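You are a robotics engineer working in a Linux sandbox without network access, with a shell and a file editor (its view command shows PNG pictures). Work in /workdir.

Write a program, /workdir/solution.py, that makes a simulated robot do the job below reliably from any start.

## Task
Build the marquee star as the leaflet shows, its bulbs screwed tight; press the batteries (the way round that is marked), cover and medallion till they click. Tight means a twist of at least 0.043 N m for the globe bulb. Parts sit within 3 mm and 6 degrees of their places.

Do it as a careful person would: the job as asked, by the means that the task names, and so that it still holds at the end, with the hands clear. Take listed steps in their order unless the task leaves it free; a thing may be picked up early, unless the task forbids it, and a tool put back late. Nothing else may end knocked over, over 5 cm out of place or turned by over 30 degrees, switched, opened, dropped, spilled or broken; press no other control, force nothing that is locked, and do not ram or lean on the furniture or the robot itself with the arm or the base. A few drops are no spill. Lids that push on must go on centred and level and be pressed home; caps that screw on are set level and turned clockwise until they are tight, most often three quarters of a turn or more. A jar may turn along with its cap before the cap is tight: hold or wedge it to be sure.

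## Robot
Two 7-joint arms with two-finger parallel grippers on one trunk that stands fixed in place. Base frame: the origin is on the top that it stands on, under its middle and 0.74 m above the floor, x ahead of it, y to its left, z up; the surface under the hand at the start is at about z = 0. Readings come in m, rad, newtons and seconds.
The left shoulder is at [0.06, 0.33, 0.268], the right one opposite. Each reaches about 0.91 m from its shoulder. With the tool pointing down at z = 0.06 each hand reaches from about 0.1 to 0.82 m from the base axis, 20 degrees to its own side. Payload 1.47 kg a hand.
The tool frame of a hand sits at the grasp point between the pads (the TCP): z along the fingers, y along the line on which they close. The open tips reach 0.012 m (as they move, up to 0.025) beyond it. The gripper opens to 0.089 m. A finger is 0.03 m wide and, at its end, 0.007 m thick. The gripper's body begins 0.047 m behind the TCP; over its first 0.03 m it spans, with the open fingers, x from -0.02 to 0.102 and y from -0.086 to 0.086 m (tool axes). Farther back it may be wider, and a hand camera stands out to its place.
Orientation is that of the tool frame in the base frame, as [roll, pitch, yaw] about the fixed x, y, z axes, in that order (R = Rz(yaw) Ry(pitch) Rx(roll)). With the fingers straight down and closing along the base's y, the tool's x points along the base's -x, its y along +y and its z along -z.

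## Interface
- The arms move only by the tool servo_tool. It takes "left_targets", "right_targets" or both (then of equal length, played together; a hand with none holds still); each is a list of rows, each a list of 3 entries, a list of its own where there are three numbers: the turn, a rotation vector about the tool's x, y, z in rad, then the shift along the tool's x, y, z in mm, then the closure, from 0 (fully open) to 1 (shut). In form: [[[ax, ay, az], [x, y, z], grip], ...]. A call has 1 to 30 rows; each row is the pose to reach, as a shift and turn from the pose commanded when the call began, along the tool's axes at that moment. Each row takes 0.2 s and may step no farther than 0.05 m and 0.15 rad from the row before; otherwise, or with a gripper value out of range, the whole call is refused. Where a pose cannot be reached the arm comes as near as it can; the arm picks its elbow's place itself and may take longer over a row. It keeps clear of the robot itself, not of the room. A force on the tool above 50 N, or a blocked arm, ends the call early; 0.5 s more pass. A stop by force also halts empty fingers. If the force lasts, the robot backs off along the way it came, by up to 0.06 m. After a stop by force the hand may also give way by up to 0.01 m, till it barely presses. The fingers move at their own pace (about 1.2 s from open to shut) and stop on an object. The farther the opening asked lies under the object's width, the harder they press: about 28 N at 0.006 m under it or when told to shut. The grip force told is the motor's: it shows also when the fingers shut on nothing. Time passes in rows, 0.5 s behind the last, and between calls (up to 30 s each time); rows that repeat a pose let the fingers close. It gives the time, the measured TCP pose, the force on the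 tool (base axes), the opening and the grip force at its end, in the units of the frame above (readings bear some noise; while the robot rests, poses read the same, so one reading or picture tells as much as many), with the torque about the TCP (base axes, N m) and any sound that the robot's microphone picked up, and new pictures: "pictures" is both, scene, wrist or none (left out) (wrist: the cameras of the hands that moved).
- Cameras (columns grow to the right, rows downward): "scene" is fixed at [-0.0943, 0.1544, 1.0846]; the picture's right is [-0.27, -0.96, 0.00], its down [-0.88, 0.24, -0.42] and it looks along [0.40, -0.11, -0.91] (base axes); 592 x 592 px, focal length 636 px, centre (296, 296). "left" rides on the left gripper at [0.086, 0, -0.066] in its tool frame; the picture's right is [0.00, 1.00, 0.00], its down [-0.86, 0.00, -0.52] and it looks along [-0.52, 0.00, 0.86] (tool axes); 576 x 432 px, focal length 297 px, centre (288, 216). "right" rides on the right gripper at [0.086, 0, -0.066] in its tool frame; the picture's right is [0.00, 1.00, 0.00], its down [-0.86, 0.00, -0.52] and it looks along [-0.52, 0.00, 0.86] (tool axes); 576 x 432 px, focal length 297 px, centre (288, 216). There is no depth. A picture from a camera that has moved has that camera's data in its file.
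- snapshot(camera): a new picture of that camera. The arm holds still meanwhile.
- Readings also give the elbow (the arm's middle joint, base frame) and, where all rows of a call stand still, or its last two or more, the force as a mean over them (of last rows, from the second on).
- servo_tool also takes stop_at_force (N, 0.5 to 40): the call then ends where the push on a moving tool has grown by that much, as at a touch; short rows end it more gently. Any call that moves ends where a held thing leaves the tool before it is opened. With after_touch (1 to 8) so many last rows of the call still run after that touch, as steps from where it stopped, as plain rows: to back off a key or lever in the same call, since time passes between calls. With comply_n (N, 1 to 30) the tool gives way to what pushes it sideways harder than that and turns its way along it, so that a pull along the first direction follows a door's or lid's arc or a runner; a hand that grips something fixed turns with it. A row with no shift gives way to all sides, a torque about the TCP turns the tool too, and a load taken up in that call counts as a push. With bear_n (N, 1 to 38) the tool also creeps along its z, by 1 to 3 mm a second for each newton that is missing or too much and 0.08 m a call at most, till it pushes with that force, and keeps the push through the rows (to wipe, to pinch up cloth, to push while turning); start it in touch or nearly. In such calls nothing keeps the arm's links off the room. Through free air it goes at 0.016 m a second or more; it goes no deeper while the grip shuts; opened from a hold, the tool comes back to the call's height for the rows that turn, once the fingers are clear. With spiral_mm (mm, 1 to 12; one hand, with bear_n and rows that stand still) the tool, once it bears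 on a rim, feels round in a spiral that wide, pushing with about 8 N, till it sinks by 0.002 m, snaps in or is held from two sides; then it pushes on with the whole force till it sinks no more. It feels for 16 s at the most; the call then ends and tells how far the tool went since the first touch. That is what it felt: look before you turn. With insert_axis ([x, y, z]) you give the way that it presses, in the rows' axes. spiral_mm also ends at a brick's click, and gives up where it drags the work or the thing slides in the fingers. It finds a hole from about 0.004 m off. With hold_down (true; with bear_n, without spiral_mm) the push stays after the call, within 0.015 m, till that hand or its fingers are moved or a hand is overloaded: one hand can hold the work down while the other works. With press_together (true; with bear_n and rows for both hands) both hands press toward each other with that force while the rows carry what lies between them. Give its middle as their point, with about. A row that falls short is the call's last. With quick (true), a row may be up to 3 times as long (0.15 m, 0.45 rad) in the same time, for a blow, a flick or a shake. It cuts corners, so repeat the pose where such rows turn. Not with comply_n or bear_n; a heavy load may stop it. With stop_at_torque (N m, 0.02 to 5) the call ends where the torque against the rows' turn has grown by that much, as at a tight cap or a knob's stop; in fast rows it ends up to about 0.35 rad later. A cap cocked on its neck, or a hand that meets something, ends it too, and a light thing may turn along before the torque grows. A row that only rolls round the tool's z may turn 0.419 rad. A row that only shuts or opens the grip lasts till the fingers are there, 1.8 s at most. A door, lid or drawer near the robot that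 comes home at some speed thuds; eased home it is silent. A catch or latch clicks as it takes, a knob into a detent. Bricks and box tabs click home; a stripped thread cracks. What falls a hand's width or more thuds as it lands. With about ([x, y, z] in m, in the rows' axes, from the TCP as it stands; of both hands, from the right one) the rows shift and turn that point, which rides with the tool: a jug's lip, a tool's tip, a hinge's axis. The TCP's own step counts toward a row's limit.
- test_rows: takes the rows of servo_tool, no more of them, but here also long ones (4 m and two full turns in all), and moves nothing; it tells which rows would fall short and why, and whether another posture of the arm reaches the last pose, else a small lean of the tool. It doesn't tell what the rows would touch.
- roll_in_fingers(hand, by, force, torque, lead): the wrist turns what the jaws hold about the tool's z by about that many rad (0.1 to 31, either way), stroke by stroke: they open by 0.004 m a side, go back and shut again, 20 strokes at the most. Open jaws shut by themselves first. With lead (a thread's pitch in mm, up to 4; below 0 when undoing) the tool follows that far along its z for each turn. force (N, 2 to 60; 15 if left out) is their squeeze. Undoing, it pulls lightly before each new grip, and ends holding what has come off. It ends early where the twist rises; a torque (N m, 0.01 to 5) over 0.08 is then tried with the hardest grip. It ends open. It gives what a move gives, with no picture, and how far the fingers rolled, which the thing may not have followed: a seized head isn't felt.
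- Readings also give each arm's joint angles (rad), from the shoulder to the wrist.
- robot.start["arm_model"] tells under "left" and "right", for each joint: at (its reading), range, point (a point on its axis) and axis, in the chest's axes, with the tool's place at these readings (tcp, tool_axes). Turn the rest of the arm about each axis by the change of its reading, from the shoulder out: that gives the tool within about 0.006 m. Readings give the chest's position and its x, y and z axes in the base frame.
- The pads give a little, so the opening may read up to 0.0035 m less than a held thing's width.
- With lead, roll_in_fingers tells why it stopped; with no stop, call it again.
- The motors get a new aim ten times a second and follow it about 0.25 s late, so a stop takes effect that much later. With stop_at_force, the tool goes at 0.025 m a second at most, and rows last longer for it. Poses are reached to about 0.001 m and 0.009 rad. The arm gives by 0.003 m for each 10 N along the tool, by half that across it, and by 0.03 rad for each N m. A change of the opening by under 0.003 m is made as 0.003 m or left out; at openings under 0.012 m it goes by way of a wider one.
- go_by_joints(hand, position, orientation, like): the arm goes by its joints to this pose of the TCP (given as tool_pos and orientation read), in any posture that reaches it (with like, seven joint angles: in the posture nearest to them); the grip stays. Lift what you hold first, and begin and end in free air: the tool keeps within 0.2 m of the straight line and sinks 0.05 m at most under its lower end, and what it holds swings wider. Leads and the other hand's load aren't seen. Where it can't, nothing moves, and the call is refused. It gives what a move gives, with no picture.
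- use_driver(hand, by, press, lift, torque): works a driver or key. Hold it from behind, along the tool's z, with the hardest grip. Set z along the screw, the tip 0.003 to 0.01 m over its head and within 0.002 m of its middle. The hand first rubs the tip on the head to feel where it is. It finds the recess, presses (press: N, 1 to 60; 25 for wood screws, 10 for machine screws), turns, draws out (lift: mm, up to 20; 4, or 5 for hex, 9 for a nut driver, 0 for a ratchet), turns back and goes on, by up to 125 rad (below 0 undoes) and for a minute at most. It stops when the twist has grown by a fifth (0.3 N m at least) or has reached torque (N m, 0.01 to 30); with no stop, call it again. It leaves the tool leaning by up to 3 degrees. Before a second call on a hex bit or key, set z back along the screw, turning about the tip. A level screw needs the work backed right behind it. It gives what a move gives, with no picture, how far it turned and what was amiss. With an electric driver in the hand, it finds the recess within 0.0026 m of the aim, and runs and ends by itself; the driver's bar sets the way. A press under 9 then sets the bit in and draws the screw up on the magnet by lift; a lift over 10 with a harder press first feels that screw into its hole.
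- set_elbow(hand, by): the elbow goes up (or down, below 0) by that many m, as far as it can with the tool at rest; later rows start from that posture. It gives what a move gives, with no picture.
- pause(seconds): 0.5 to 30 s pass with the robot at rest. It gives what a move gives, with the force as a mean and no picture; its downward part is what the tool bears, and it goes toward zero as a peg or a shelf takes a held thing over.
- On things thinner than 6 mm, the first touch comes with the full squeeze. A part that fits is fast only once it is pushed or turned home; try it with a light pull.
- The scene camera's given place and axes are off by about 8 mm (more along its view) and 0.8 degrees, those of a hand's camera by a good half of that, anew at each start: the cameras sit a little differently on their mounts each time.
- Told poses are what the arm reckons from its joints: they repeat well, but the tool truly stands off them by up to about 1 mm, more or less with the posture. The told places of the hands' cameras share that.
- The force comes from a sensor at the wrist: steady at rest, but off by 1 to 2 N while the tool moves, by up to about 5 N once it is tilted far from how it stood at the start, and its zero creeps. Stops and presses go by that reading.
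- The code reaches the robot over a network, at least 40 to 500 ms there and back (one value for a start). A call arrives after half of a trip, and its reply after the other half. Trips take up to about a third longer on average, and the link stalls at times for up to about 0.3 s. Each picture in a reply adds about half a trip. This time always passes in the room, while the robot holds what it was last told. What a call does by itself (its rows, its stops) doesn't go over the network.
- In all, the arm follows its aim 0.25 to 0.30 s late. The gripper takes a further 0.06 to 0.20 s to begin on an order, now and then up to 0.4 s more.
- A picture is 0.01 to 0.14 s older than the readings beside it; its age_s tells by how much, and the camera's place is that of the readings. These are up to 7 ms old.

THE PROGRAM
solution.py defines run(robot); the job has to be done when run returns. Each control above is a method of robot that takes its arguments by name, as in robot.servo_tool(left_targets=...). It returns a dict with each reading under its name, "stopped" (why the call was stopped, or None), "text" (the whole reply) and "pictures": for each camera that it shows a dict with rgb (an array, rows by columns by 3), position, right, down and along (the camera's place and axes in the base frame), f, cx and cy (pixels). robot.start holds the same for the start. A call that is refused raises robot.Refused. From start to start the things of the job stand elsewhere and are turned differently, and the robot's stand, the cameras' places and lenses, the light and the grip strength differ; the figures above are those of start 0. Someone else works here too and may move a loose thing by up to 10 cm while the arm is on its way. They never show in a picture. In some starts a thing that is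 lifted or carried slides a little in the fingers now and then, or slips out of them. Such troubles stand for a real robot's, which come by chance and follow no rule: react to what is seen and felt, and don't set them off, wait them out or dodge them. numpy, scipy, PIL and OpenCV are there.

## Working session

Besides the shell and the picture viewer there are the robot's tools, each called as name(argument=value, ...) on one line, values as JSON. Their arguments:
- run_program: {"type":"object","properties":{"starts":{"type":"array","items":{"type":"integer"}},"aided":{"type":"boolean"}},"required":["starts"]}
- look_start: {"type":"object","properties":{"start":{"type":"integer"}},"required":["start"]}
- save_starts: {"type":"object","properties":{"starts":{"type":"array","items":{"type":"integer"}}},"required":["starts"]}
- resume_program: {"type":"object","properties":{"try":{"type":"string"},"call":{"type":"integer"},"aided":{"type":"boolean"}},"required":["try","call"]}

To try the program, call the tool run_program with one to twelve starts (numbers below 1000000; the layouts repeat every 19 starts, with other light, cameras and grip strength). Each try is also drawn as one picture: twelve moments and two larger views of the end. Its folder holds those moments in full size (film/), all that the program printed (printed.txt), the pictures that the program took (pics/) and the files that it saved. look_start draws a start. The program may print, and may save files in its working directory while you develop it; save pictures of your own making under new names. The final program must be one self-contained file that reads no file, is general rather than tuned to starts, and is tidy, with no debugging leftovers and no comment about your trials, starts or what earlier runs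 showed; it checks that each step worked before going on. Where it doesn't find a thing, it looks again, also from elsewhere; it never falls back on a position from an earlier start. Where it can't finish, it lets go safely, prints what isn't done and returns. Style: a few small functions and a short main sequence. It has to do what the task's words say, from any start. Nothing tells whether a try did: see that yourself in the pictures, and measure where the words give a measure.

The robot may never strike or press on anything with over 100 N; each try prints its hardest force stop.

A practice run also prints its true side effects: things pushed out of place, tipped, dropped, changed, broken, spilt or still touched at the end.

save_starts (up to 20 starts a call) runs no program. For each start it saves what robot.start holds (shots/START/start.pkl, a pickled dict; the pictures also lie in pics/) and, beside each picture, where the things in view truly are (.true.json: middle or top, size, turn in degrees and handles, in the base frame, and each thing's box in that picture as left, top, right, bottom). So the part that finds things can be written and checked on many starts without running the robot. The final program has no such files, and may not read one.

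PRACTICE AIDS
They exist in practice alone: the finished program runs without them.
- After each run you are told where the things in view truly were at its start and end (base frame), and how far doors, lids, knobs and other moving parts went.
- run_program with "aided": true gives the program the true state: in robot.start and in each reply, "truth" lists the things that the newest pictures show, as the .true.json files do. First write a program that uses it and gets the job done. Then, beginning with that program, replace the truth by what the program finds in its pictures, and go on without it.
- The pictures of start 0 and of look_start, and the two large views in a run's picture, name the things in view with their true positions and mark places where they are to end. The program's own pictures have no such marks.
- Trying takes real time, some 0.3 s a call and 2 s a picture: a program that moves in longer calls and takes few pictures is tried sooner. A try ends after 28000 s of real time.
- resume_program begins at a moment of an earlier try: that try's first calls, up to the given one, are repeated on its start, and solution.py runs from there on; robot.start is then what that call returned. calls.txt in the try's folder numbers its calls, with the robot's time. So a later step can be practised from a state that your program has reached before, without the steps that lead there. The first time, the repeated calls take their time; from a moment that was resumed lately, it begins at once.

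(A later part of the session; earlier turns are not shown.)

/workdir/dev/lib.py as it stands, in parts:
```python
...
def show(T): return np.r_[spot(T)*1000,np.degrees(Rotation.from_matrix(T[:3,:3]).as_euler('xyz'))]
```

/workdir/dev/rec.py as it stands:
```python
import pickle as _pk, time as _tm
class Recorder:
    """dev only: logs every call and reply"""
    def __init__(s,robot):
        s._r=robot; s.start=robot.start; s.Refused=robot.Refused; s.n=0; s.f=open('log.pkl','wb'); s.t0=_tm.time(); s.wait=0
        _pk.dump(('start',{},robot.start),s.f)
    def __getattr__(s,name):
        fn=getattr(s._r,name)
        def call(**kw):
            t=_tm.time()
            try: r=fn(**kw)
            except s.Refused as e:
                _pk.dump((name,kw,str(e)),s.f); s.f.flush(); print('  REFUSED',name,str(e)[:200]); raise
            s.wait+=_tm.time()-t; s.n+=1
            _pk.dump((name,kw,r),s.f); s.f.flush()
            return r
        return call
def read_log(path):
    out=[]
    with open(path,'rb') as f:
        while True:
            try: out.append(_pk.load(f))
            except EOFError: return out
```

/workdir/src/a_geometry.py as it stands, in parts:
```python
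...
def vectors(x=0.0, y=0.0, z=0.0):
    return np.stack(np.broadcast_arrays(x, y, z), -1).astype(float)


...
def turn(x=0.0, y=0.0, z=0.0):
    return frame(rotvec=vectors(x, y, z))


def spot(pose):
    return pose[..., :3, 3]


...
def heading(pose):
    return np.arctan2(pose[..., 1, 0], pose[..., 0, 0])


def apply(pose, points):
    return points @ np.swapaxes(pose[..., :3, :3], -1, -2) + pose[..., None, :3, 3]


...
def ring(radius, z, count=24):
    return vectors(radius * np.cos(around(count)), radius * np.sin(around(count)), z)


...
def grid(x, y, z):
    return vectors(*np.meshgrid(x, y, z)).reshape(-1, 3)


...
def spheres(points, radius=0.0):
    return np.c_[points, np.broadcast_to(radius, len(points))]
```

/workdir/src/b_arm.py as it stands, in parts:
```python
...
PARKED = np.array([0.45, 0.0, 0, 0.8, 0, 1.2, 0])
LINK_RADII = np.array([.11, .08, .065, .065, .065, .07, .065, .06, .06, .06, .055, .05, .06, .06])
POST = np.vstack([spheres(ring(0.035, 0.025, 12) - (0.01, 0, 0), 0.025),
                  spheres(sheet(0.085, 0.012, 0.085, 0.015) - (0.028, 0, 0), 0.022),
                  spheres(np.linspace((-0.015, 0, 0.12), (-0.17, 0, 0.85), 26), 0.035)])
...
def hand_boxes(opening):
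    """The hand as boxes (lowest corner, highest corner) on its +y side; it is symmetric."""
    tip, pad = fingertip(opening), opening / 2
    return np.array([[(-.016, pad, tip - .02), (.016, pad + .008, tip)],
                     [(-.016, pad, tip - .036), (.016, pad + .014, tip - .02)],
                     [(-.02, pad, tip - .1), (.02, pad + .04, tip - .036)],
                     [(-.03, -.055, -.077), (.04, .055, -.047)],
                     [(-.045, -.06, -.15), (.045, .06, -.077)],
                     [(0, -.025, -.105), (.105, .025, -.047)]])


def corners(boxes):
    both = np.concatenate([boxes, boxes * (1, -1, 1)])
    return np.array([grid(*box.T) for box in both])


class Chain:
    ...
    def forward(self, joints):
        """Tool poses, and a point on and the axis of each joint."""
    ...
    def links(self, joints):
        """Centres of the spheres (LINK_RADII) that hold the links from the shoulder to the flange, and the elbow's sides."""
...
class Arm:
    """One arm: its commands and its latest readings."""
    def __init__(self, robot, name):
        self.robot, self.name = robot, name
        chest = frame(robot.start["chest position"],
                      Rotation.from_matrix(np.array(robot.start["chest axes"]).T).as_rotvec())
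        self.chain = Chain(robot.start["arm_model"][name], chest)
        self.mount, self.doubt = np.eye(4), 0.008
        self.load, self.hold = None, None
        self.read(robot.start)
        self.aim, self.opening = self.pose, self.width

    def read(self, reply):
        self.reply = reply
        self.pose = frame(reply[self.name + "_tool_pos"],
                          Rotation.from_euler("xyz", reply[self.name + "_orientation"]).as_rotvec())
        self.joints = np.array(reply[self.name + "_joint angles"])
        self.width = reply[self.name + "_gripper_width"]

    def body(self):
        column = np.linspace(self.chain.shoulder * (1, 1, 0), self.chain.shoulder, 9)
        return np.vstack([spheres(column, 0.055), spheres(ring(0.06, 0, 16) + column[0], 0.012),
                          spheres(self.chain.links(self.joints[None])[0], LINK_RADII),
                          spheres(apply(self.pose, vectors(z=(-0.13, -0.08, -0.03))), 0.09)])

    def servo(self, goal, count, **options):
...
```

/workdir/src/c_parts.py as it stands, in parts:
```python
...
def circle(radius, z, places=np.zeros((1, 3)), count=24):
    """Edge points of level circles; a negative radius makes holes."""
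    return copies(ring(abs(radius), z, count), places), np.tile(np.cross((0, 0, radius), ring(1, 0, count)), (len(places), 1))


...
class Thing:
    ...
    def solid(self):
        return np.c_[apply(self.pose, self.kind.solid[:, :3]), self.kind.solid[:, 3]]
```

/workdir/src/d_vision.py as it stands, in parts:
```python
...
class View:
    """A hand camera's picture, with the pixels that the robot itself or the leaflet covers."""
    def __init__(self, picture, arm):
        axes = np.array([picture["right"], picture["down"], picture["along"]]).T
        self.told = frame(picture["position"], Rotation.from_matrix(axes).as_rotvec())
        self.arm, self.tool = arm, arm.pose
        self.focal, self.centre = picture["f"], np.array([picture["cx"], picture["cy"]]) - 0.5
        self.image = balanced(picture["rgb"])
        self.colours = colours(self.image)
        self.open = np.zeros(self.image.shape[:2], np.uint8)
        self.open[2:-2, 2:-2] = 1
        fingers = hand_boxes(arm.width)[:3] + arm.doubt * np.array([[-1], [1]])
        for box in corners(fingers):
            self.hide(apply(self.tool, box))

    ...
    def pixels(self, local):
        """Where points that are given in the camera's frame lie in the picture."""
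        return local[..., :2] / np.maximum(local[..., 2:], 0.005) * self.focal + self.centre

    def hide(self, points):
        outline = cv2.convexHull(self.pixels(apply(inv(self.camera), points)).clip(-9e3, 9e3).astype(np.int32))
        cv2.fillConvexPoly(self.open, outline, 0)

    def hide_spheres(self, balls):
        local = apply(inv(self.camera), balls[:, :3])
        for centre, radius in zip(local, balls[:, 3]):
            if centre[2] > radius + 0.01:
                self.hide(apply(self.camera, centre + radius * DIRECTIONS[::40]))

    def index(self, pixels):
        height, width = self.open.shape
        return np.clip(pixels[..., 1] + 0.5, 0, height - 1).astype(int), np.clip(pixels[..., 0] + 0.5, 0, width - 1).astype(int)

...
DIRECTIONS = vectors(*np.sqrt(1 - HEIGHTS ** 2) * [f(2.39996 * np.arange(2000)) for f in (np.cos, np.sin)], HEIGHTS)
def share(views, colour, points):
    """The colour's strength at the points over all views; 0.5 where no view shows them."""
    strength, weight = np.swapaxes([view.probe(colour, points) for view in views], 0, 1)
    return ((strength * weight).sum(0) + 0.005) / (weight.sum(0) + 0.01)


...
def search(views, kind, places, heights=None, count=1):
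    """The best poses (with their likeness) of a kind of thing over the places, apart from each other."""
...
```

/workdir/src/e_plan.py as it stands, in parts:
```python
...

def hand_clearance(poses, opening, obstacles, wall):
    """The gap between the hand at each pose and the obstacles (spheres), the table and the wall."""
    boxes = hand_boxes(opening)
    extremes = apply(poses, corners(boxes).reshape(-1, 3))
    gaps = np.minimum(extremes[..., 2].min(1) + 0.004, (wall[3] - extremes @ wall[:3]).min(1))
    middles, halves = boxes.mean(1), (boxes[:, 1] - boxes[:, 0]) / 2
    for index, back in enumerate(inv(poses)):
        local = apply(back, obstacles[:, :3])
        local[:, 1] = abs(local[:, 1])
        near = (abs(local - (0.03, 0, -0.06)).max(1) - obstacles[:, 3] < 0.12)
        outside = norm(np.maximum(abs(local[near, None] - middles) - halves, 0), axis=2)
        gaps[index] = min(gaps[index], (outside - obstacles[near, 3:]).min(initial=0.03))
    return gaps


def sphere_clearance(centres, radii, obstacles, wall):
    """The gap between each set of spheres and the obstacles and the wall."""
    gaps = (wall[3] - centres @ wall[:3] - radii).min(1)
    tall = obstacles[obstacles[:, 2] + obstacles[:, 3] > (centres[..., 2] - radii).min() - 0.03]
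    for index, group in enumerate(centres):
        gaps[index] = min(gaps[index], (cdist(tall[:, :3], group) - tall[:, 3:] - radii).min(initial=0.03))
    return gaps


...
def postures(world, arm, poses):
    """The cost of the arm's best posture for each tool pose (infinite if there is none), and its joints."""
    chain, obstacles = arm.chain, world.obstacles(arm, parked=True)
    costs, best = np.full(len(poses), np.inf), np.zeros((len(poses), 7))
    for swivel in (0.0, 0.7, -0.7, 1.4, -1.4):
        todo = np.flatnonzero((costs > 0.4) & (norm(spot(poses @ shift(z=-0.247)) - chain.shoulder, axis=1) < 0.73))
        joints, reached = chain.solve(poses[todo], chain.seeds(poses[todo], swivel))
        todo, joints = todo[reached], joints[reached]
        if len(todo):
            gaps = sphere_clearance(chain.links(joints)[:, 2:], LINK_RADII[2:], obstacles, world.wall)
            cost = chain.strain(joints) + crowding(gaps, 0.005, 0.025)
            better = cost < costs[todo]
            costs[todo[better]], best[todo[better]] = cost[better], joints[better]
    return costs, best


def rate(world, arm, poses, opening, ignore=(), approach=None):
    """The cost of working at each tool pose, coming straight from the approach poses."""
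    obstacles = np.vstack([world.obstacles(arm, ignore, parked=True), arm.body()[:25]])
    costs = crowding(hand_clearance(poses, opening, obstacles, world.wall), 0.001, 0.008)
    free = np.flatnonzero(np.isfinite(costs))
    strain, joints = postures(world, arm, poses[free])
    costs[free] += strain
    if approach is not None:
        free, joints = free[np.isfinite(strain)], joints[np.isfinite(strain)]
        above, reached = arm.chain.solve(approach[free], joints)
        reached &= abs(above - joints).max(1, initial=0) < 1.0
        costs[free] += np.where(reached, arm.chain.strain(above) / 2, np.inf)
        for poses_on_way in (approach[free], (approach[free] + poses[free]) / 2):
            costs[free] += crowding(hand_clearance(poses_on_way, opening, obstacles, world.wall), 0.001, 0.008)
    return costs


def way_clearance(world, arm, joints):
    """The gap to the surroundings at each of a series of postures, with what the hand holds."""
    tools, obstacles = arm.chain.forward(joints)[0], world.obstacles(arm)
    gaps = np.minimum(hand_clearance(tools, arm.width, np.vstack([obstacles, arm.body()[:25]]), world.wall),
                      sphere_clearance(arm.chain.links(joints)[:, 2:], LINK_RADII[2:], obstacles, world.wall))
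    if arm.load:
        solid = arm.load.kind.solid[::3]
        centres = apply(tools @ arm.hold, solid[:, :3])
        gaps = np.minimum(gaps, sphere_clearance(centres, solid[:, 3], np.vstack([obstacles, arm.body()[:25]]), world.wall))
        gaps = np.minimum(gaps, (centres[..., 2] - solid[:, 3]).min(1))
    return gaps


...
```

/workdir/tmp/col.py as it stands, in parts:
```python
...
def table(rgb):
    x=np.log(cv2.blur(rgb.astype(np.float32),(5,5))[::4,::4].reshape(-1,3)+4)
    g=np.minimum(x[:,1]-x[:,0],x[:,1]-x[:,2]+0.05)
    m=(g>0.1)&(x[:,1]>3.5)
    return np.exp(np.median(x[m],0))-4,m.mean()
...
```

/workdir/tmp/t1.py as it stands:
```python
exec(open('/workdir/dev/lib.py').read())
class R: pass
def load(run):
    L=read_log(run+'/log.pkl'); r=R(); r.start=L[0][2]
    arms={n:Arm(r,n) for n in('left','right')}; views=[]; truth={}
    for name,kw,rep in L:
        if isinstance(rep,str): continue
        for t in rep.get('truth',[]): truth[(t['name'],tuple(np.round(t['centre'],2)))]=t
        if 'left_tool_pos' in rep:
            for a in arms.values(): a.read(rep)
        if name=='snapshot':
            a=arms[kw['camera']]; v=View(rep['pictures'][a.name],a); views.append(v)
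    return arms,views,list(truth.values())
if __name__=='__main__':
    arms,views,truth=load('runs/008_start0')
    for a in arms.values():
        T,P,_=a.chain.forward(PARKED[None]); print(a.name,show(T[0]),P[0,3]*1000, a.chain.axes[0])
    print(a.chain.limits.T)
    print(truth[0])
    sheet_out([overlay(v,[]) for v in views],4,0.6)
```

View /workdir/tmp/m.png

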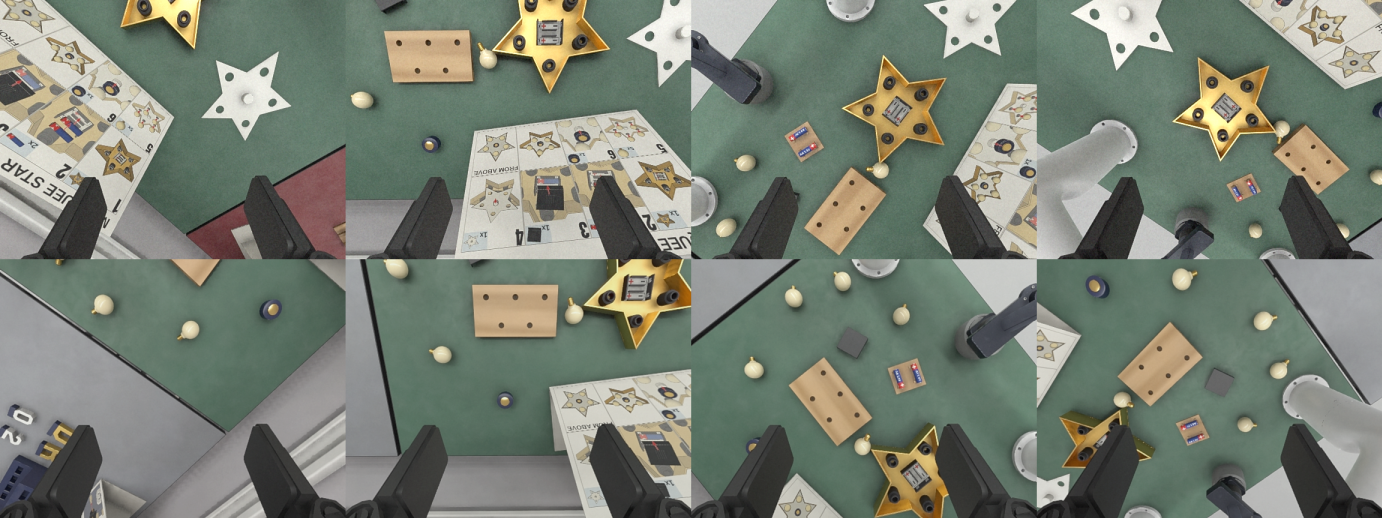

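```bash
cd /workdir && sed -n '/^def run/,$p' runs/005_start0/solution.py; cut -c1-200 runs/005_start0/printed.txt | grep -v '^fly' | head -50
```

```text
def run(robot):
    L=A(robot,'left'); R=A(robot,'right')
    R.fly([0.2,-0.45,0.45],down(-0.5))
    L.fly([0.3,0.35,0.15],down(0))
    L.fly([0.15,0.66,0.1],down(1.2))
    for w in (0.0887,0.058,0.04,0.014,0):
        L.grip(G(w)); L.snap('fing%d'%(w*1000)); print(w,tip(w))
        L.up(tip(w)+0.008);L.touch(0.015,2); L.up(0.1)
    C=np.array([0.3325,0.1704,0])
    L.fly([0.3,0.35,0.15],down(0))
    for k,(b,yaw,slot) in enumerate([((0.171,-0.027),-110,-0.015),((0.215,-0.043),70,0.015)]):
        L.grip(G(0.028))
        g=np.radians(-110)
        L.fly([*b,0.1],down(g))
        L.up(0.011+tip(0.014)-0.003); L.show('at'); L.snap('b%d_pre'%k)
        L.grip(1); L.show('gripped')
        L.up(0.1); L.show('lifted'); L.snap('b%d_held'%k)
        L.fly(C+[slot,0,0.1],down(np.radians(-90 if k==0 else 90)))
        L.up(0.055); L.snap('b%d_over'%k)
        L.touch(0.025,3); L.snap('b%d_touch'%k)
        if k==0:
            L.press(10);L.press(20)
            L.grip(G(0.021)); L.show('open')
        else:
            L.grip(G(0.021)); L.show('open'); L.up(0.06); L.snap('b1_rel'); L.grip(1); L.touch(0.025,3); L.press(10); L.press(20)
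        L.up(0.1); L.truth(L.snap('b%d_done'%k),'battery','shell')
    L.grip(G(0.075))
    L.fly([0.249,-0.186,0.1],down(np.radians(22-0)))
    L.up(0.026); L.snap('c_pre'); L.grip(1); L.show('gripped'); L.up(0.1); L.snap('c_held')
    L.fly(C+[0,0,0.1],down(np.radians(-90)))
    L.up(0.06); L.snap('c_over'); L.touch(0.035,3); L.snap('c_touch'); L.press(10); L.press(20); L.grip(G(0.066)); L.up(0.1); L.truth(L.snap('c_done'),'cover','shell')
0.0887 0.011998479694203971
touch p 151.0 659.9 12.5 F -0.1 0.1 0.5 T -0.04 -0.04 0.0 w 88.7 0.0 stopped in row 6 (left hand): the force on the tool changed by as much as was asked; the comman
0.058 0.021149713566301583
touch p 150.4 661.1 21.7 F -0.1 0.0 0.1 T 0.0 -0.01 0.01 w 58.0 0.1 stopped in row 6 (left hand): the force on the tool changed by as much as was asked; the comman
0.04 0.023825172189458378
touch p 150.4 660.6 24.3 F -0.3 0.1 0.2 T -0.03 -0.04 0.0 w 40.0 0.0 stopped in row 6 (left hand): the force on the tool changed by as much as was asked; the comman
0.014 0.024927688463314522
touch p 150.3 660.6 25.4 F -0.3 0.1 0.2 T -0.03 -0.03 0.0 w 14.0 0.0 stopped in row 6 (left hand): the force on the tool changed by as much as was asked; the comman
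0 0.024237589988871093
touch p 150.4 660.5 24.5 F -0.5 0.0 0.4 T -0.02 -0.07 0.0 w 0.0 22.8 stopped in row 6 (left hand): the force on the tool changed by as much as was asked; the comman
at p 171.2 -26.4 33.2 F -0.2 -0.2 0.0 T 0.01 -0.03 0.0 w 28.1 0.0 
gripped p 171.1 -26.2 32.9 F -0.4 0.2 0.6 T -0.02 -0.05 0.0 w 13.7 28.1 
lifted p 170.6 -26.0 100.1 F -0.1 0.1 -0.4 T -0.02 -0.01 0.0 w 13.7 28.0 
touch p 317.4 170.2 44.2 F -0.2 0.1 -0.4 T 0.0 -0.02 0.0 w 13.7 28.1 stopped in row 7 (left hand): the force on the tool changed by as much as was asked; the comman
press p 318.0 170.0 38.2 F -3.3 3.1 9.7 T -0.01 0.05 0.01 w 13.7 28.0 
press p 318.1 169.9 38.1 F -6.4 5.1 17.8 T -0.07 0.13 -0.07 w 13.7 28.3 
open p 317.9 170.0 38.1 F 0.1 0.2 -0.3 T -0.02 0.02 0.0 w 20.9 0.0 
[('star shell', [0.345, 0.169, 0.021], -90.0, 0), ('battery', [0.318, 0.169, 0.016], -90.0, 9), ('battery', [0.214, -0.043, 0.011], 70.0, 9), ('battery cover', [0.249, -0.186, 0.008], 22.0, 0), ('batt
at p 215.4 -43.1 33.1 F 0.2 0.2 -0.1 T -0.02 0.03 0.0 w 27.5 0.2 
gripped p 214.2 -42.7 33.1 F 0.1 0.3 0.2 T -0.04 0.03 0.0 w 14.0 27.9 
lifted p 215.4 -43.0 100.5 F -0.2 0.3 -0.4 T -0.04 -0.02 0.01 w 13.7 28.2 
touch p 347.4 169.5 46.5 F -0.6 0.2 -0.3 T -0.02 -0.09 0.0 w 13.7 28.2 stopped in row 7 (left hand): the force on the tool changed by as much as was asked; the comman
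open p 347.5 169.4 46.6 F -0.3 0.2 -0.2 T -0.02 -0.04 0.0 w 20.9 0.0 
touch p 347.5 169.6 49.5 F -0.2 -0.2 -0.1 T 0.04 -0.03 0.0 w 0.0 22.0 stopped in row 7 (left hand): the force on the tool changed by as much as was asked; the comman
press p 348.7 169.5 44.0 F -0.3 2.1 8.9 T 0.01 0.02 0.0 w 0.0 23.0  heard: snap
press p 349.2 169.4 43.9 F -3.9 4.6 19.9 T 0.08 0.16 -0.03 w 0.0 23.1 
[('star shell', [0.345, 0.169, 0.021], -90.0, 0), ('battery', [0.318, 0.169, 0.016], -90.0, 9), ('battery', [0.347, 0.169, 0.013], -90.0, 12), ('battery cover', [0.249, -0.186, 0.008], 22.0, 0), ('bat
gripped p 248.8 -185.9 26.1 F -0.1 0.2 -0.1 T -0.03 -0.01 0.0 w 57.6 27.8 
touch p 332.8 169.8 35.8 F 0.0 0.3 0.1 T -0.02 0.01 0.0 w 57.6 27.4 stopped in row 15 (left hand): the force on the tool changed by as much as was asked; the comma
press p 332.5 169.3 34.5 F -4.8 3.0 11.5 T -0.06 0.02 -0.01 w 57.6 27.4  heard: snap
press p 332.7 169.3 34.5 F -8.4 2.4 19.9 T -0.03 0.09 0.0 w 57.6 27.5 
[('star shell', [0.345, 0.169, 0.021], -90.0, 0), ('battery cover', [0.333, 0.169, 0.017], -90.0, 0)]
```

```bash
cd /workdir && sed -n '/^def run/,$p' runs/007_start0/solution.py; cut -c1-330 runs/007_start0/printed.txt | grep -v '^fly' | head -40; grep -E "^(touch|roll|press|tw)" runs/006_start0/printed.txt | cut -c1-300
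```

```text
def run(robot):
    L=A(robot,'left'); L.g=G(L.w)
    C=np.array([0.3327,0.1697,0])
    for k in range(3):
        L.r=robot.roll_in_fingers(hand='left',by=10,force=15,torque=0.07,lead=2.5); L.show('roll'); print(L.r['time'],L.r['stopped'],{k:v for k,v in L.r.items() if not k.startswith(('left','right','chest','text','pic','truth'))})
        r=L.snap('s_done%d'%k); print([t for t in r['truth'] if 'bulb' in t['name'] and t['centre'][2]>0.04], [t['yaw'] for t in r['truth'] if 'shell' in t['name']])
    L.grip(1); L.r=robot.pause(seconds=1); L.show('gripped'); print(L.r['text'][:400])
    for k in range(3):
        L.rows([[[0,0,0.02*i],[0,0,0],1] for i in range(1,6)]); L.show('twist'); 
        r=L.snap('s_tw%d'%k); print([(t['centre'],t['yaw']) for t in r['truth'] if 'bulb' in t['name'] and t['centre'][2]>0.04], [t['yaw'] for t in r['truth'] if 'shell' in t['name']])
    L.grip(G(0.06)); L.up(0.15)
    L.fly([0.597,-0.133,0.12],down(-0.7)); L.up(0.012+0.0235-0.004); L.snap('m_pre'); L.grip(1); L.show('medal'); L.up(0.12); L.snap('m_held')
    L.fly(C+[0,0,0.13],down(0)); L.up(0.09); L.snap('m_over'); L.touch(0.04,3); L.press(10); L.press(20); L.grip(G(0.052)); L.up(0.13); L.truth(L.snap('m_done'),'medal','shell','face')
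roll p 353.9 101.6 76.0 F -0.2 0.3 -0.1 T -0.04 -0.03 0.0 w 58.0 0.0 the twist at the wrist rose to the torque asked for fingers rolled: 1.1 strokes: 3 stopped: the twist at the wrist rose to the torque asked for
298.8 the twist at the wrist rose to the torque asked for {'stopped': 'the twist at the wrist rose to the torque asked for', 'time': 298.8, 'fingers rolled': 1.1, 'strokes': 3}
[{'name': 'globe bulb', 'centre': [0.354, 0.101, 0.051], 'size': [0.04, 0.04, 0.06], 'yaw': -105.0, 'tilt': 0, 'foot_top_z': [0.021, 0.081]}] [-96.0]
roll p 353.5 101.6 76.3 F -0.3 -0.1 -0.2 T 0.02 -0.05 0.01 w 58.0 0.0 the twist at the wrist rose to the torque asked for fingers rolled: 0.035 strokes: 2 stopped: the twist at the wrist rose to the torque asked for
311.8 the twist at the wrist rose to the torque asked for {'stopped': 'the twist at the wrist rose to the torque asked for', 'time': 311.8, 'fingers rolled': 0.035, 'strokes': 2}
[{'name': 'globe bulb', 'centre': [0.353, 0.101, 0.051], 'size': [0.04, 0.04, 0.06], 'yaw': -109.0, 'tilt': 0, 'foot_top_z': [0.021, 0.081]}] [-102.0]
roll p 353.3 101.9 76.3 F -0.3 0.1 -0.1 T -0.02 -0.04 0.01 w 58.0 0.0 the twist at the wrist rose to the torque asked for fingers rolled: 0.035 strokes: 2 stopped: the twist at the wrist rose to the torque asked for
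324.9 the twist at the wrist rose to the torque asked for {'stopped': 'the twist at the wrist rose to the torque asked for', 'time': 324.9, 'fingers rolled': 0.035, 'strokes': 2}
[{'name': 'globe bulb', 'centre': [0.353, 0.101, 0.051], 'size': [0.04, 0.04, 0.06], 'yaw': -114.0, 'tilt': 0, 'foot_top_z': [0.021, 0.081]}] [-106.0]
gripped p 353.3 101.9 76.4 F -0.3 0.1 0.1 T 0.0 -0.03 0.0 w 39.6 27.1 
time: 328.8
left_tool_pos: [0.3533, 0.1019, 0.0764]
left_orientation: [-3.136, -0.002, -1.794]
left_wrist_force: [-0.3, 0.1, 0.1]
left_mean force: [-0.38, 0.15, 0.0]
left_wrist_torque: [0.0, -0.03, 0.0]
left_gripper_width: 0.0396
left_grip_force: 27.1
left_joint angles: [0.468, -0.049, 0.195, 2.595, 0.017, 0.588, -1.145]
left_elbow: [0.0891, 0.304, 0.5629]
right_tool_pos: [0.2001, -0.4503, 0.4502]
twist p 353.5 102.0 76.4 F -2.2 0.6 0.4 T 0.01 -0.05 0.23 w 39.6 27.4 
[([0.353, 0.102, 0.051], -119.0)] [-109.0]
twist p 353.6 102.1 76.4 F -0.2 -0.1 0.1 T -0.01 -0.03 0.21 w 39.6 27.1 
[([0.353, 0.102, 0.051], -125.0)] [-115.0]
twist p 353.2 101.9 76.4 F -1.4 0.5 0.2 T 0.05 -0.02 0.24 w 39.6 27.2 
[([0.353, 0.102, 0.051], -130.0)] [-120.0]
medal p 597.4 -133.0 31.6 F -0.3 0.0 0.1 T 0.0 -0.04 0.01 w 41.2 27.2 
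touch p 332.9 169.2 62.4 F -0.5 0.3 0.7 T -0.04 -0.06 0.0 w 41.2 27.3 stopped in row 16 (left hand): the force on the tool changed by as much as was asked; the comma
press p 334.3 168.6 62.3 F -2.2 0.5 9.9 T 0.07 -0.05 0.02 w 41.2 27.9 
press p 334.4 168.6 62.2 F -5.5 1.9 19.8 T -0.01 0.12 -0.08 w 41.2 27.5 
[('star shell', [0.379, 0.166, 0.021], -120.0, 0), ('star face', [0.365, 0.16, 0.038], 168.0, 0), ('medallion', [0.334, 0.168, 0.044], 100.0, 0)]
touch p 333.2 169.3 56.9 F -0.1 0.0 0.9 T -0.14 0.02 -0.02 w 25.9 27.7 stopped in row 11 (left hand): the force on the tool changed by as much as was asked; the comma
press p 333.1 169.1 56.8 F -2.3 1.5 6.5 T -0.1 0.1 -0.13 w 25.9 27.6 
touch p 352.5 -164.4 58.5 F -0.2 -0.7 0.9 T 0.1 -0.03 0.03 w 39.2 28.1 stopped in row 12 (left hand): the force on the tool changed by as much as was asked; the comma
touch p 355.0 101.3 83.2 F -0.4 0.4 0.4 T -0.01 0.01 0.0 w 39.2 27.0 stopped in row 7 (left hand): the force on the tool changed by as much as was asked; the comman
roll p 354.5 100.5 76.6 F 0.1 0.2 -0.1 T -0.03 0.01 0.01 w 58.0 0.0  fingers rolled: 17.453 strokes: 7
```

```bash
cd /workdir && python - <<'E'
import re
p='src/b_arm.py'; s=open(p).read()
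s=s.replace("""                     [(-.02, pad, tip - .1), (.02, pad + .04, tip - .036)],
""","""                     [(-.018, pad, tip - .049), (.018, pad + .025, tip - .036)],
                     [(-.02, pad, tip - .1), (.02, pad + .04, tip - .049)],
""")
s=s.replace('''    def body(self):
        column = np.linspace(self.chain.shoulder * (1, 1, 0), self.chain.shoulder, 9)
        return np.vstack([spheres(column, 0.055), spheres(ring(0.06, 0, 16) + column[0], 0.012),
                          spheres(self.chain.links(self.joints[None])[0], LINK_RADII),
                          spheres(apply(self.pose, vectors(z=(-0.13, -0.08, -0.03))), 0.09)])
''','''    def body(self, joints):
        hand = apply(self.chain.forward(joints[None])[0][0], vectors(z=(-0.13, -0.08, -0.03)))
        return np.vstack([self.pedestal, spheres(self.chain.links(joints[None])[0], LINK_RADII), spheres(hand, 0.1)])
''')
s=s.replace('''        self.mount, self.doubt = np.eye(4), 0.008
''','''        column = np.linspace(self.chain.shoulder * (1, 1, 0), self.chain.shoulder, 9)
        self.pedestal = np.vstack([spheres(column, 0.055), spheres(ring(0.06, 0, 16) + column[0], 0.012)])
        self.mount, self.doubt = np.eye(4), 0.008
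''')
open(p,'w').write(s)
p='src/d_vision.py'; s=open(p).read()
s=s.replace("hand_boxes(arm.width)[:3]","hand_boxes(arm.width)[:4]")
s=s.replace('''        local = apply(inv(self.camera), balls[:, :3])
        for centre, radius in zip(local, balls[:, 3]):
            if centre[2] > radius + 0.01:
                self.hide(apply(self.camera, centre + radius * DIRECTIONS[::40]))
''','''        local = apply(inv(self.camera), balls[:, :3])
        for centre, pixel, radius in zip(local, self.pixels(local), balls[:, 3]):
            if centre[2] > radius + 0.01 and abs(pixel).max() < 2000:
                size = self.focal * radius / centre[2] * (norm(centre) / centre[2]) ** 0.5
                cv2.circle(self.open, (round(pixel[0]), round(pixel[1])), round(size), 0, -1)
''')
open(p,'w').write(s)
p='src/e_plan.py'; s=open(p).read()
s=s.replace('''def hand_clearance(poses, opening, obstacles, wall):
    """The gap between the hand at each pose and the obstacles (spheres), the table and the wall."""
    boxes = hand_boxes(opening)
    extremes = apply(poses, corners(boxes).reshape(-1, 3))
    gaps = np.minimum(extremes[..., 2].min(1) + 0.004, (wall[3] - extremes @ wall[:3]).min(1))
''','''def hand_clearance(poses, opening, obstacles, bounds):
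    """The gap between the hand at each pose and the obstacles (spheres) and bounds (planes)."""
    boxes = hand_boxes(opening)
    gaps = (bounds[:, 3] - apply(poses, corners(boxes).reshape(-1, 3)) @ bounds[:, :3].T).min((1, 2))
''')
s=s.replace('''def sphere_clearance(centres, radii, obstacles, wall):
    """The gap between each set of spheres and the obstacles and the wall."""
    gaps = (wall[3] - centres @ wall[:3] - radii).min(1)
''','''def sphere_clearance(centres, radii, obstacles, bounds):
    """The gap between each set of spheres and the obstacles and bounds."""
    gaps = (bounds[:, 3] - centres @ bounds[:, :3].T - np.outer(radii, norm(bounds[:, :3], axis=1))).min((1, 2))
''')
s=s.replace("world.wall","world.bounds").replace("arm.body()[:25]","arm.pedestal")
s=s.replace('''        gaps = np.minimum(gaps, (centres[..., 2] - solid[:, 3]).min(1))
''','')
open(p,'w').write(s)
E
cat > src/f_world.py <<'E'
# ---------------------------------------------------------------- finding things

NEEDED = ((SHELL, 1), (FACE, 1), (HOLDER, 1), (REST, 1), (BATTERY, 2), (COVER, 1), (MEDALLION, 1), (BULB, 5))
SURVEY = ((0.42, 0.25, 1.3, 0.4), (0.45, 0.1, 0.0, 0.25), (0.3, 0.08, -0.9, 0.0))


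class World:
    """The arms and what is known to lie around them."""

    def __init__(self, robot):
        self.robot, self.arms = robot, [Arm(robot, "left"), Arm(robot, "right")]
        self.things, self.table = [], None
        self.bounds = np.array([[0, 0, -1, -0.29]])

    def other(self, arm):
        return self.arms[1 - self.arms.index(arm)]

    def all(self, kind):
        return [thing for thing in self.things if thing.kind is kind]

    def obstacles(self, arm, ignore=(), parked=False):
        other = self.other(arm)
        return np.vstack([POST, other.body(PARKED if parked else other.joints),
                          *(thing.solid() for thing in self.things if thing not in (arm.load, *ignore))])

    def places(self, step, centre=(0.4, 0), radius=1.0):
        """A grid of points on the table."""
        points = grid(*(middle + np.arange(-radius, radius, step) for middle in centre[:2]), 0)
        return points[(points[:, :2] @ self.table[:, :2].T + self.table[:, 2]).max(1) < 0]

    def mask(self, view):
        view.hide_spheres(np.vstack([POST, *(arm.body(arm.joints)[:29] for arm in self.arms)]) - (0, 0, 0, 0.004))
        for leaflet in self.all(LEAFLET):
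            view.hide(leaflet.solid()[:, :3])
        return view

    def look(self, arm):
        return self.mask(View(self.robot.snapshot(camera=arm.name)["pictures"][arm.name], arm))


def find_room(world, views):
    """Finds the table, the leaflet on it and the wall behind the leaflet."""
    x, y = np.arange(-0.3, 1.1, 0.01), np.arange(-1, 1, 0.01)
    cells = grid(x, y, 0)
    labels, _ = ndimage.label(ndimage.binary_opening(share(views, "table", cells).reshape(len(y), len(x)) > 0.6, iterations=2))
    top = cells[labels.ravel() == np.bincount(labels.ravel())[1:].argmax() + 1]
    world.table = ConvexHull(top[:, :2]).equations
    leaflet = search(views, LEAFLET, world.places(LEAFLET.step))[0][0]
    world.things.append(Thing(LEAFLET, leaflet))
    normals = (leaflet @ turn(z=np.linspace(-0.45, 0.45, 61)))[:, :3, 0]
    depths = top @ normals.T
    back = (depths > depths.max(0) - 0.02).sum(0).argmax()
    world.bounds = np.array([[0, 0, -2, -0.002], [*normals[back], depths[:, back].max() + 0.025]])
    for view in views:
        world.mask(view)
E
cat > tmp/t2.py <<'E'
exec(open('/workdir/tmp/t1.py').read().split("if __name__")[0])
NAMES={'shell':'star shell','face':'star face','holder':'bulb holder','battery rest':'battery rest','battery':'battery','cover':'battery cover','medallion':'medallion','bulb':'globe bulb','leaflet':'leaflet'}
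def near(truth,kind,pose):
    c=[t for t in truth if t['name']==NAMES[kind.name]]
    if not c: return '-'
    t=min(c,key=lambda t:norm(np.array(t['centre'][:2])-spot(pose)[:2]))
    return '%.0f/%.0f'%(1000*norm(np.array(t['centre'][:2])-spot(pose)[:2]),(np.degrees(heading(pose))-t['yaw']+180)%360-180)
for run in sys.argv[1:]:
    arms,views,truth=load(run)
    w=World.__new__(World); w.arms=list(arms.values()); w.things=[]
    views=[v for k,v in enumerate(views) if len(views)<7 or k%4!=3]
    t=time.time(); find_room(w,views); print(run,'wall',w.bounds[1]*1000,'leaflet',show(w.things[0].pose),near(truth,LEAFLET,w.things[0].pose),'%.1fs'%(time.time()-t))
    items=[]
    for kind,n in NEEDED:
        t=time.time(); f=search(views,kind,w.places(kind.step),count=n)
        print('  ',kind.name,' '.join('%.2f(%s)'%(s,near(truth,kind,p)) for p,s in f),'%.1fs'%(time.time()-t))
        items+=[(kind,p) for p,s in f[:n]]
E
python tmp/t2.py runs/008_start{0,1,3}
```

```text
runs/008_start0 wall [999.8 -18.2   0.  790.5] leaflet [540.5 197.8   0.    0.    0.    6.7] 92/90 0.7s
   shell 0.93(12/91) 0.93(11/162) 0.66(30/149) 0.6s
   face 0.97(13/-126) 0.77(55/-162) 0.76(56/-164) 0.3s
   holder 0.92(4/180) 0.83(33/0) 0.82(64/-179) 0.8s
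   battery rest 0.91(3/-179) 0.79(221/108) 0.78(256/-158) 0.8s
   battery 0.90(6/-2) 0.83(5/-9) 0.40(400/-58) 0.39(399/-80) 3.3s
   cover 0.78(2/-3) 0.67(285/24) 0.63(276/62) 0.4s
   medallion 0.79(3/-59) 0.6s
   bulb 0.98(21/127) 0.98(17/114) 0.98(6/114) 0.97(11/-111) 0.97(2/95) 0.97(17/95) 0.92(6/126) 1.0s
runs/008_start1 wall [999.7  25.7   0.  786.3] leaflet [460.8 -25.8   0.    0.    0.    3.2] 94/90 0.8s
   shell 0.88(9/90) 0.63(45/113) 0.62(32/147) 0.5s
   face 0.97(15/162) 0.76(57/125) 0.76(55/125) 0.3s
   holder 0.86(7/-180) 0.80(36/-0) 0.79(70/-175) 0.6s
   battery rest 0.93(8/-178) 0.81(204/-179) 0.80(179/177) 0.7s
   battery 0.88(5/5) 0.84(10/-0) 0.47(227/-164) 0.46(199/13) 5.0s
   cover 0.67(504/175) 0.62(528/139) 0.59(487/-147) 0.4s
   medallion 0.85(8/-28) 0.5s
   bulb 0.98(30/72) 0.96(14/157) 0.94(14/-122) 0.92(12/107) 0.91(14/90) 0.90(7/72) 0.70(636/90) 0.8s
runs/008_start3 wall [    7.  -1000.      0.    496.8] leaflet [ 571.  -216.3    0.     0.     0.   -85.3] 87/91 0.7s
   shell 0.91(17/90) 0.63(31/80) 0.62(45/145) 0.5s
   face 0.95(19/18) 0.73(58/55) 0.73(61/53) 0.3s
   holder 0.87(4/180) 0.81(70/-177) 0.77(60/177) 0.7s
   battery rest 0.92(0/-179) 0.80(152/178) 0.79(195/-179) 0.8s
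   battery 0.77(6/-1) 0.76(4/-2) 0.44(274/71) 0.38(286/122) 4.0s
   cover 0.91(1/91) 0.61(326/139) 0.60(917/139) 0.3s
   medallion 0.86(6/-67) 0.5s
   bulb 0.98(4/74) 0.97(10/-178) 0.94(7/-94) 0.93(8/87) 0.91(10/120) 0.81(25/120) 0.71(419/-178) 0.5s
```

```bash
cd /workdir && df -h . | tail -1; du -sh runs; ls runs/008_start0/pics | head -8; cat runs/008_start0/calls.txt | head -5 | cut -c1-200; free -m | head -2; python - <<'E'
import json,glob
for f in sorted(glob.glob('/workdir/runs/008_start0/pics/*.json'))[3:5]: print(f, open(f).read()[:400])
E
```

```text
/dev/vda        252G  1.6G   80G   2% /
184M	runs
000_left.json
000_left.png
000_right.json
000_right.png
000_scene.json
000_scene.png
006_left.json
006_left.png
1 2.0 s servo_tool
2 3.5 s servo_tool
3 5.9 s go_by_joints
4 8.4 s go_by_joints
5 8.6 s snapshot
               total        used        free      shared  buff/cache   available
Mem:            3984         188        3902          13          36        3796
/workdir/runs/008_start0/pics/006_left.json {"position": [0.4202, 0.2797, 0.4591], "right": [-0.7794, 0.6265, 0.0053], "down": [0.5786, 0.7166, 0.3895], "along": [0.2402, 0.3066, -0.921], "f": 297.0, "cx": 288.0, "cy": 216.0, "age_s": 0.033}
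/workdir/runs/008_start0/pics/008_left.json {"position": [0.4507, 0.1, 0.4598], "right": [0.0017, 1.0, -0.002], "down": [0.9691, -0.0011, 0.2465], "along": [0.2465, -0.0023, -0.9691], "f": 297.0, "cx": 288.0, "cy": 216.0, "age_s": 0.053}
```

```bash
cd /workdir && grep -h -o "stopped in row.*" runs/00[24567]_start0/printed.txt runs/008*/printed.txt | awk '{print length($0) " " $0}' | sort -rn | head -2 | cut -c1-500; python - <<'E'
import pickle,glob
for f in ['runs/005_start0/c_touch.pkl']:
    d=pickle.load(open(f,'rb')); print(d.keys())
E
grep -h fail runs/008*/printed.txt | cut -c1-400; cat dev/base0.py | head -45
```

```text
475 stopped in row 2 (left hand): the force on the tool changed by as much as was asked; the commanded pose now lies on the row's line, as far along as the tool got ['stops so far: 3, the hardest at 50 N', "stopped in row 2 (left hand): the force on the tool changed by as much as was asked; the commanded pose now lies on the row's line, as far along as the tool got"] {"left joints allow a turn about the tool's z of": [5.934, -0.873], 'stops so far': '3, the hardest at 50 N'}
475 stopped in row 2 (left hand): the force on the tool changed by as much as was asked; the commanded pose now lies on the row's line, as far along as the tool got ['stops so far: 3, the hardest at 50 N', "stopped in row 2 (left hand): the force on the tool changed by as much as was asked; the commanded pose now lies on the row's line, as far along as the tool got"] {"left joints allow a turn about the tool's z of": [2.094, -4.189], 'stops so far': '3, the hardest at 50 N'}
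dict_keys(['pic', 'p', 'R', 'truth', 'w'])
fail the right arm was stopped: stopped (right hand): the arm was blocked; the commanded pose is now the measured one
import numpy as np, cv2, pickle, os, time
from scipy.spatial.transform import Rotation as Rot

def rz(a): return Rot.from_euler('z',a).as_matrix()
def ry(a): return Rot.from_euler('y',a).as_matrix()
def rx(a): return Rot.from_euler('x',a).as_matrix()
DOWN=np.diag([-1.,1,-1])
CAMP=np.array([0.086,0,-0.066])
class H:
    def __init__(s,robot,name):
        s.robot=robot; s.n=name; s.r=robot.start; s.g=0.0
    @property
    def p(s): return np.array(s.r[s.n+'_tool_pos'])
    @property
    def R(s): return Rot.from_euler('xyz',s.r[s.n+'_orientation']).as_matrix()
    @property
    def w(s): return s.r[s.n+'_gripper_width']
    def show(s,tag=''):
        r=s.r;n=s.n
        print(tag,'t',r['time'],'p',r[n+'_tool_pos'],'o',r[n+'_orientation'],'F',r[n+'_wrist_force'],'T',r[n+'_wrist_torque'],'w',r[n+'_gripper_width'],r[n+'_grip_force'],'q',r[n+'_joint angles'],'STOP',r['stopped'],[l for l in r['text'].split('\n') if not l.startswith(('left_','right_','time','chest'))])
    def go(s,p=None,R=None,g=None,step=0.03,astep=0.12,**kw):
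        p=s.p if p is None else np.array(p,float); R=s.R if R is None else R
        if g is not None: s.g=g
        while True:
            d=s.R.T@(p-s.p); a=Rot.from_matrix(s.R.T@R).as_rotvec()
            n=max(1,int(np.ceil(max(np.linalg.norm(d)/step,np.linalg.norm(a)/astep))))
            rows=[[list(a*k/n),list(d*k/n*1000),s.g] for k in range(1,min(n,30)+1)]
            s.r=s.robot.servo_tool(**{s.n+'_targets':rows},**kw)
            if n<=30 or s.r['stopped']: return s.r
    def grip(s,g):
        s.g=g
        s.r=s.robot.servo_tool(**{s.n+'_targets':[[[0,0,0],[0,0,0],g]]*2})
    def snap(s,name):
        r=s.robot.snapshot(camera=s.n)
        pic=r['pictures'][s.n]
        pickle.dump(dict(pic=pic,p=s.p,R=s.R,truth=r.get('truth'),w=s.w),open(name+'.pkl','wb'))
        cv2.imwrite(name+'.png',pic['rgb'][...,::-1])
        return r
    def view(s,target,dist,yaw,lean,name):
        # lean: camera axis angle from vertical, toward yaw
        R=rz(yaw)@ry(-(lean-0.541))@DOWN
        along=R@np.array([-0.515,0,0.857])
        p=np.array(target)-along*dist-R@CAMP
        s.go(p,R); s.show(name)
        return s.snap(name)
```

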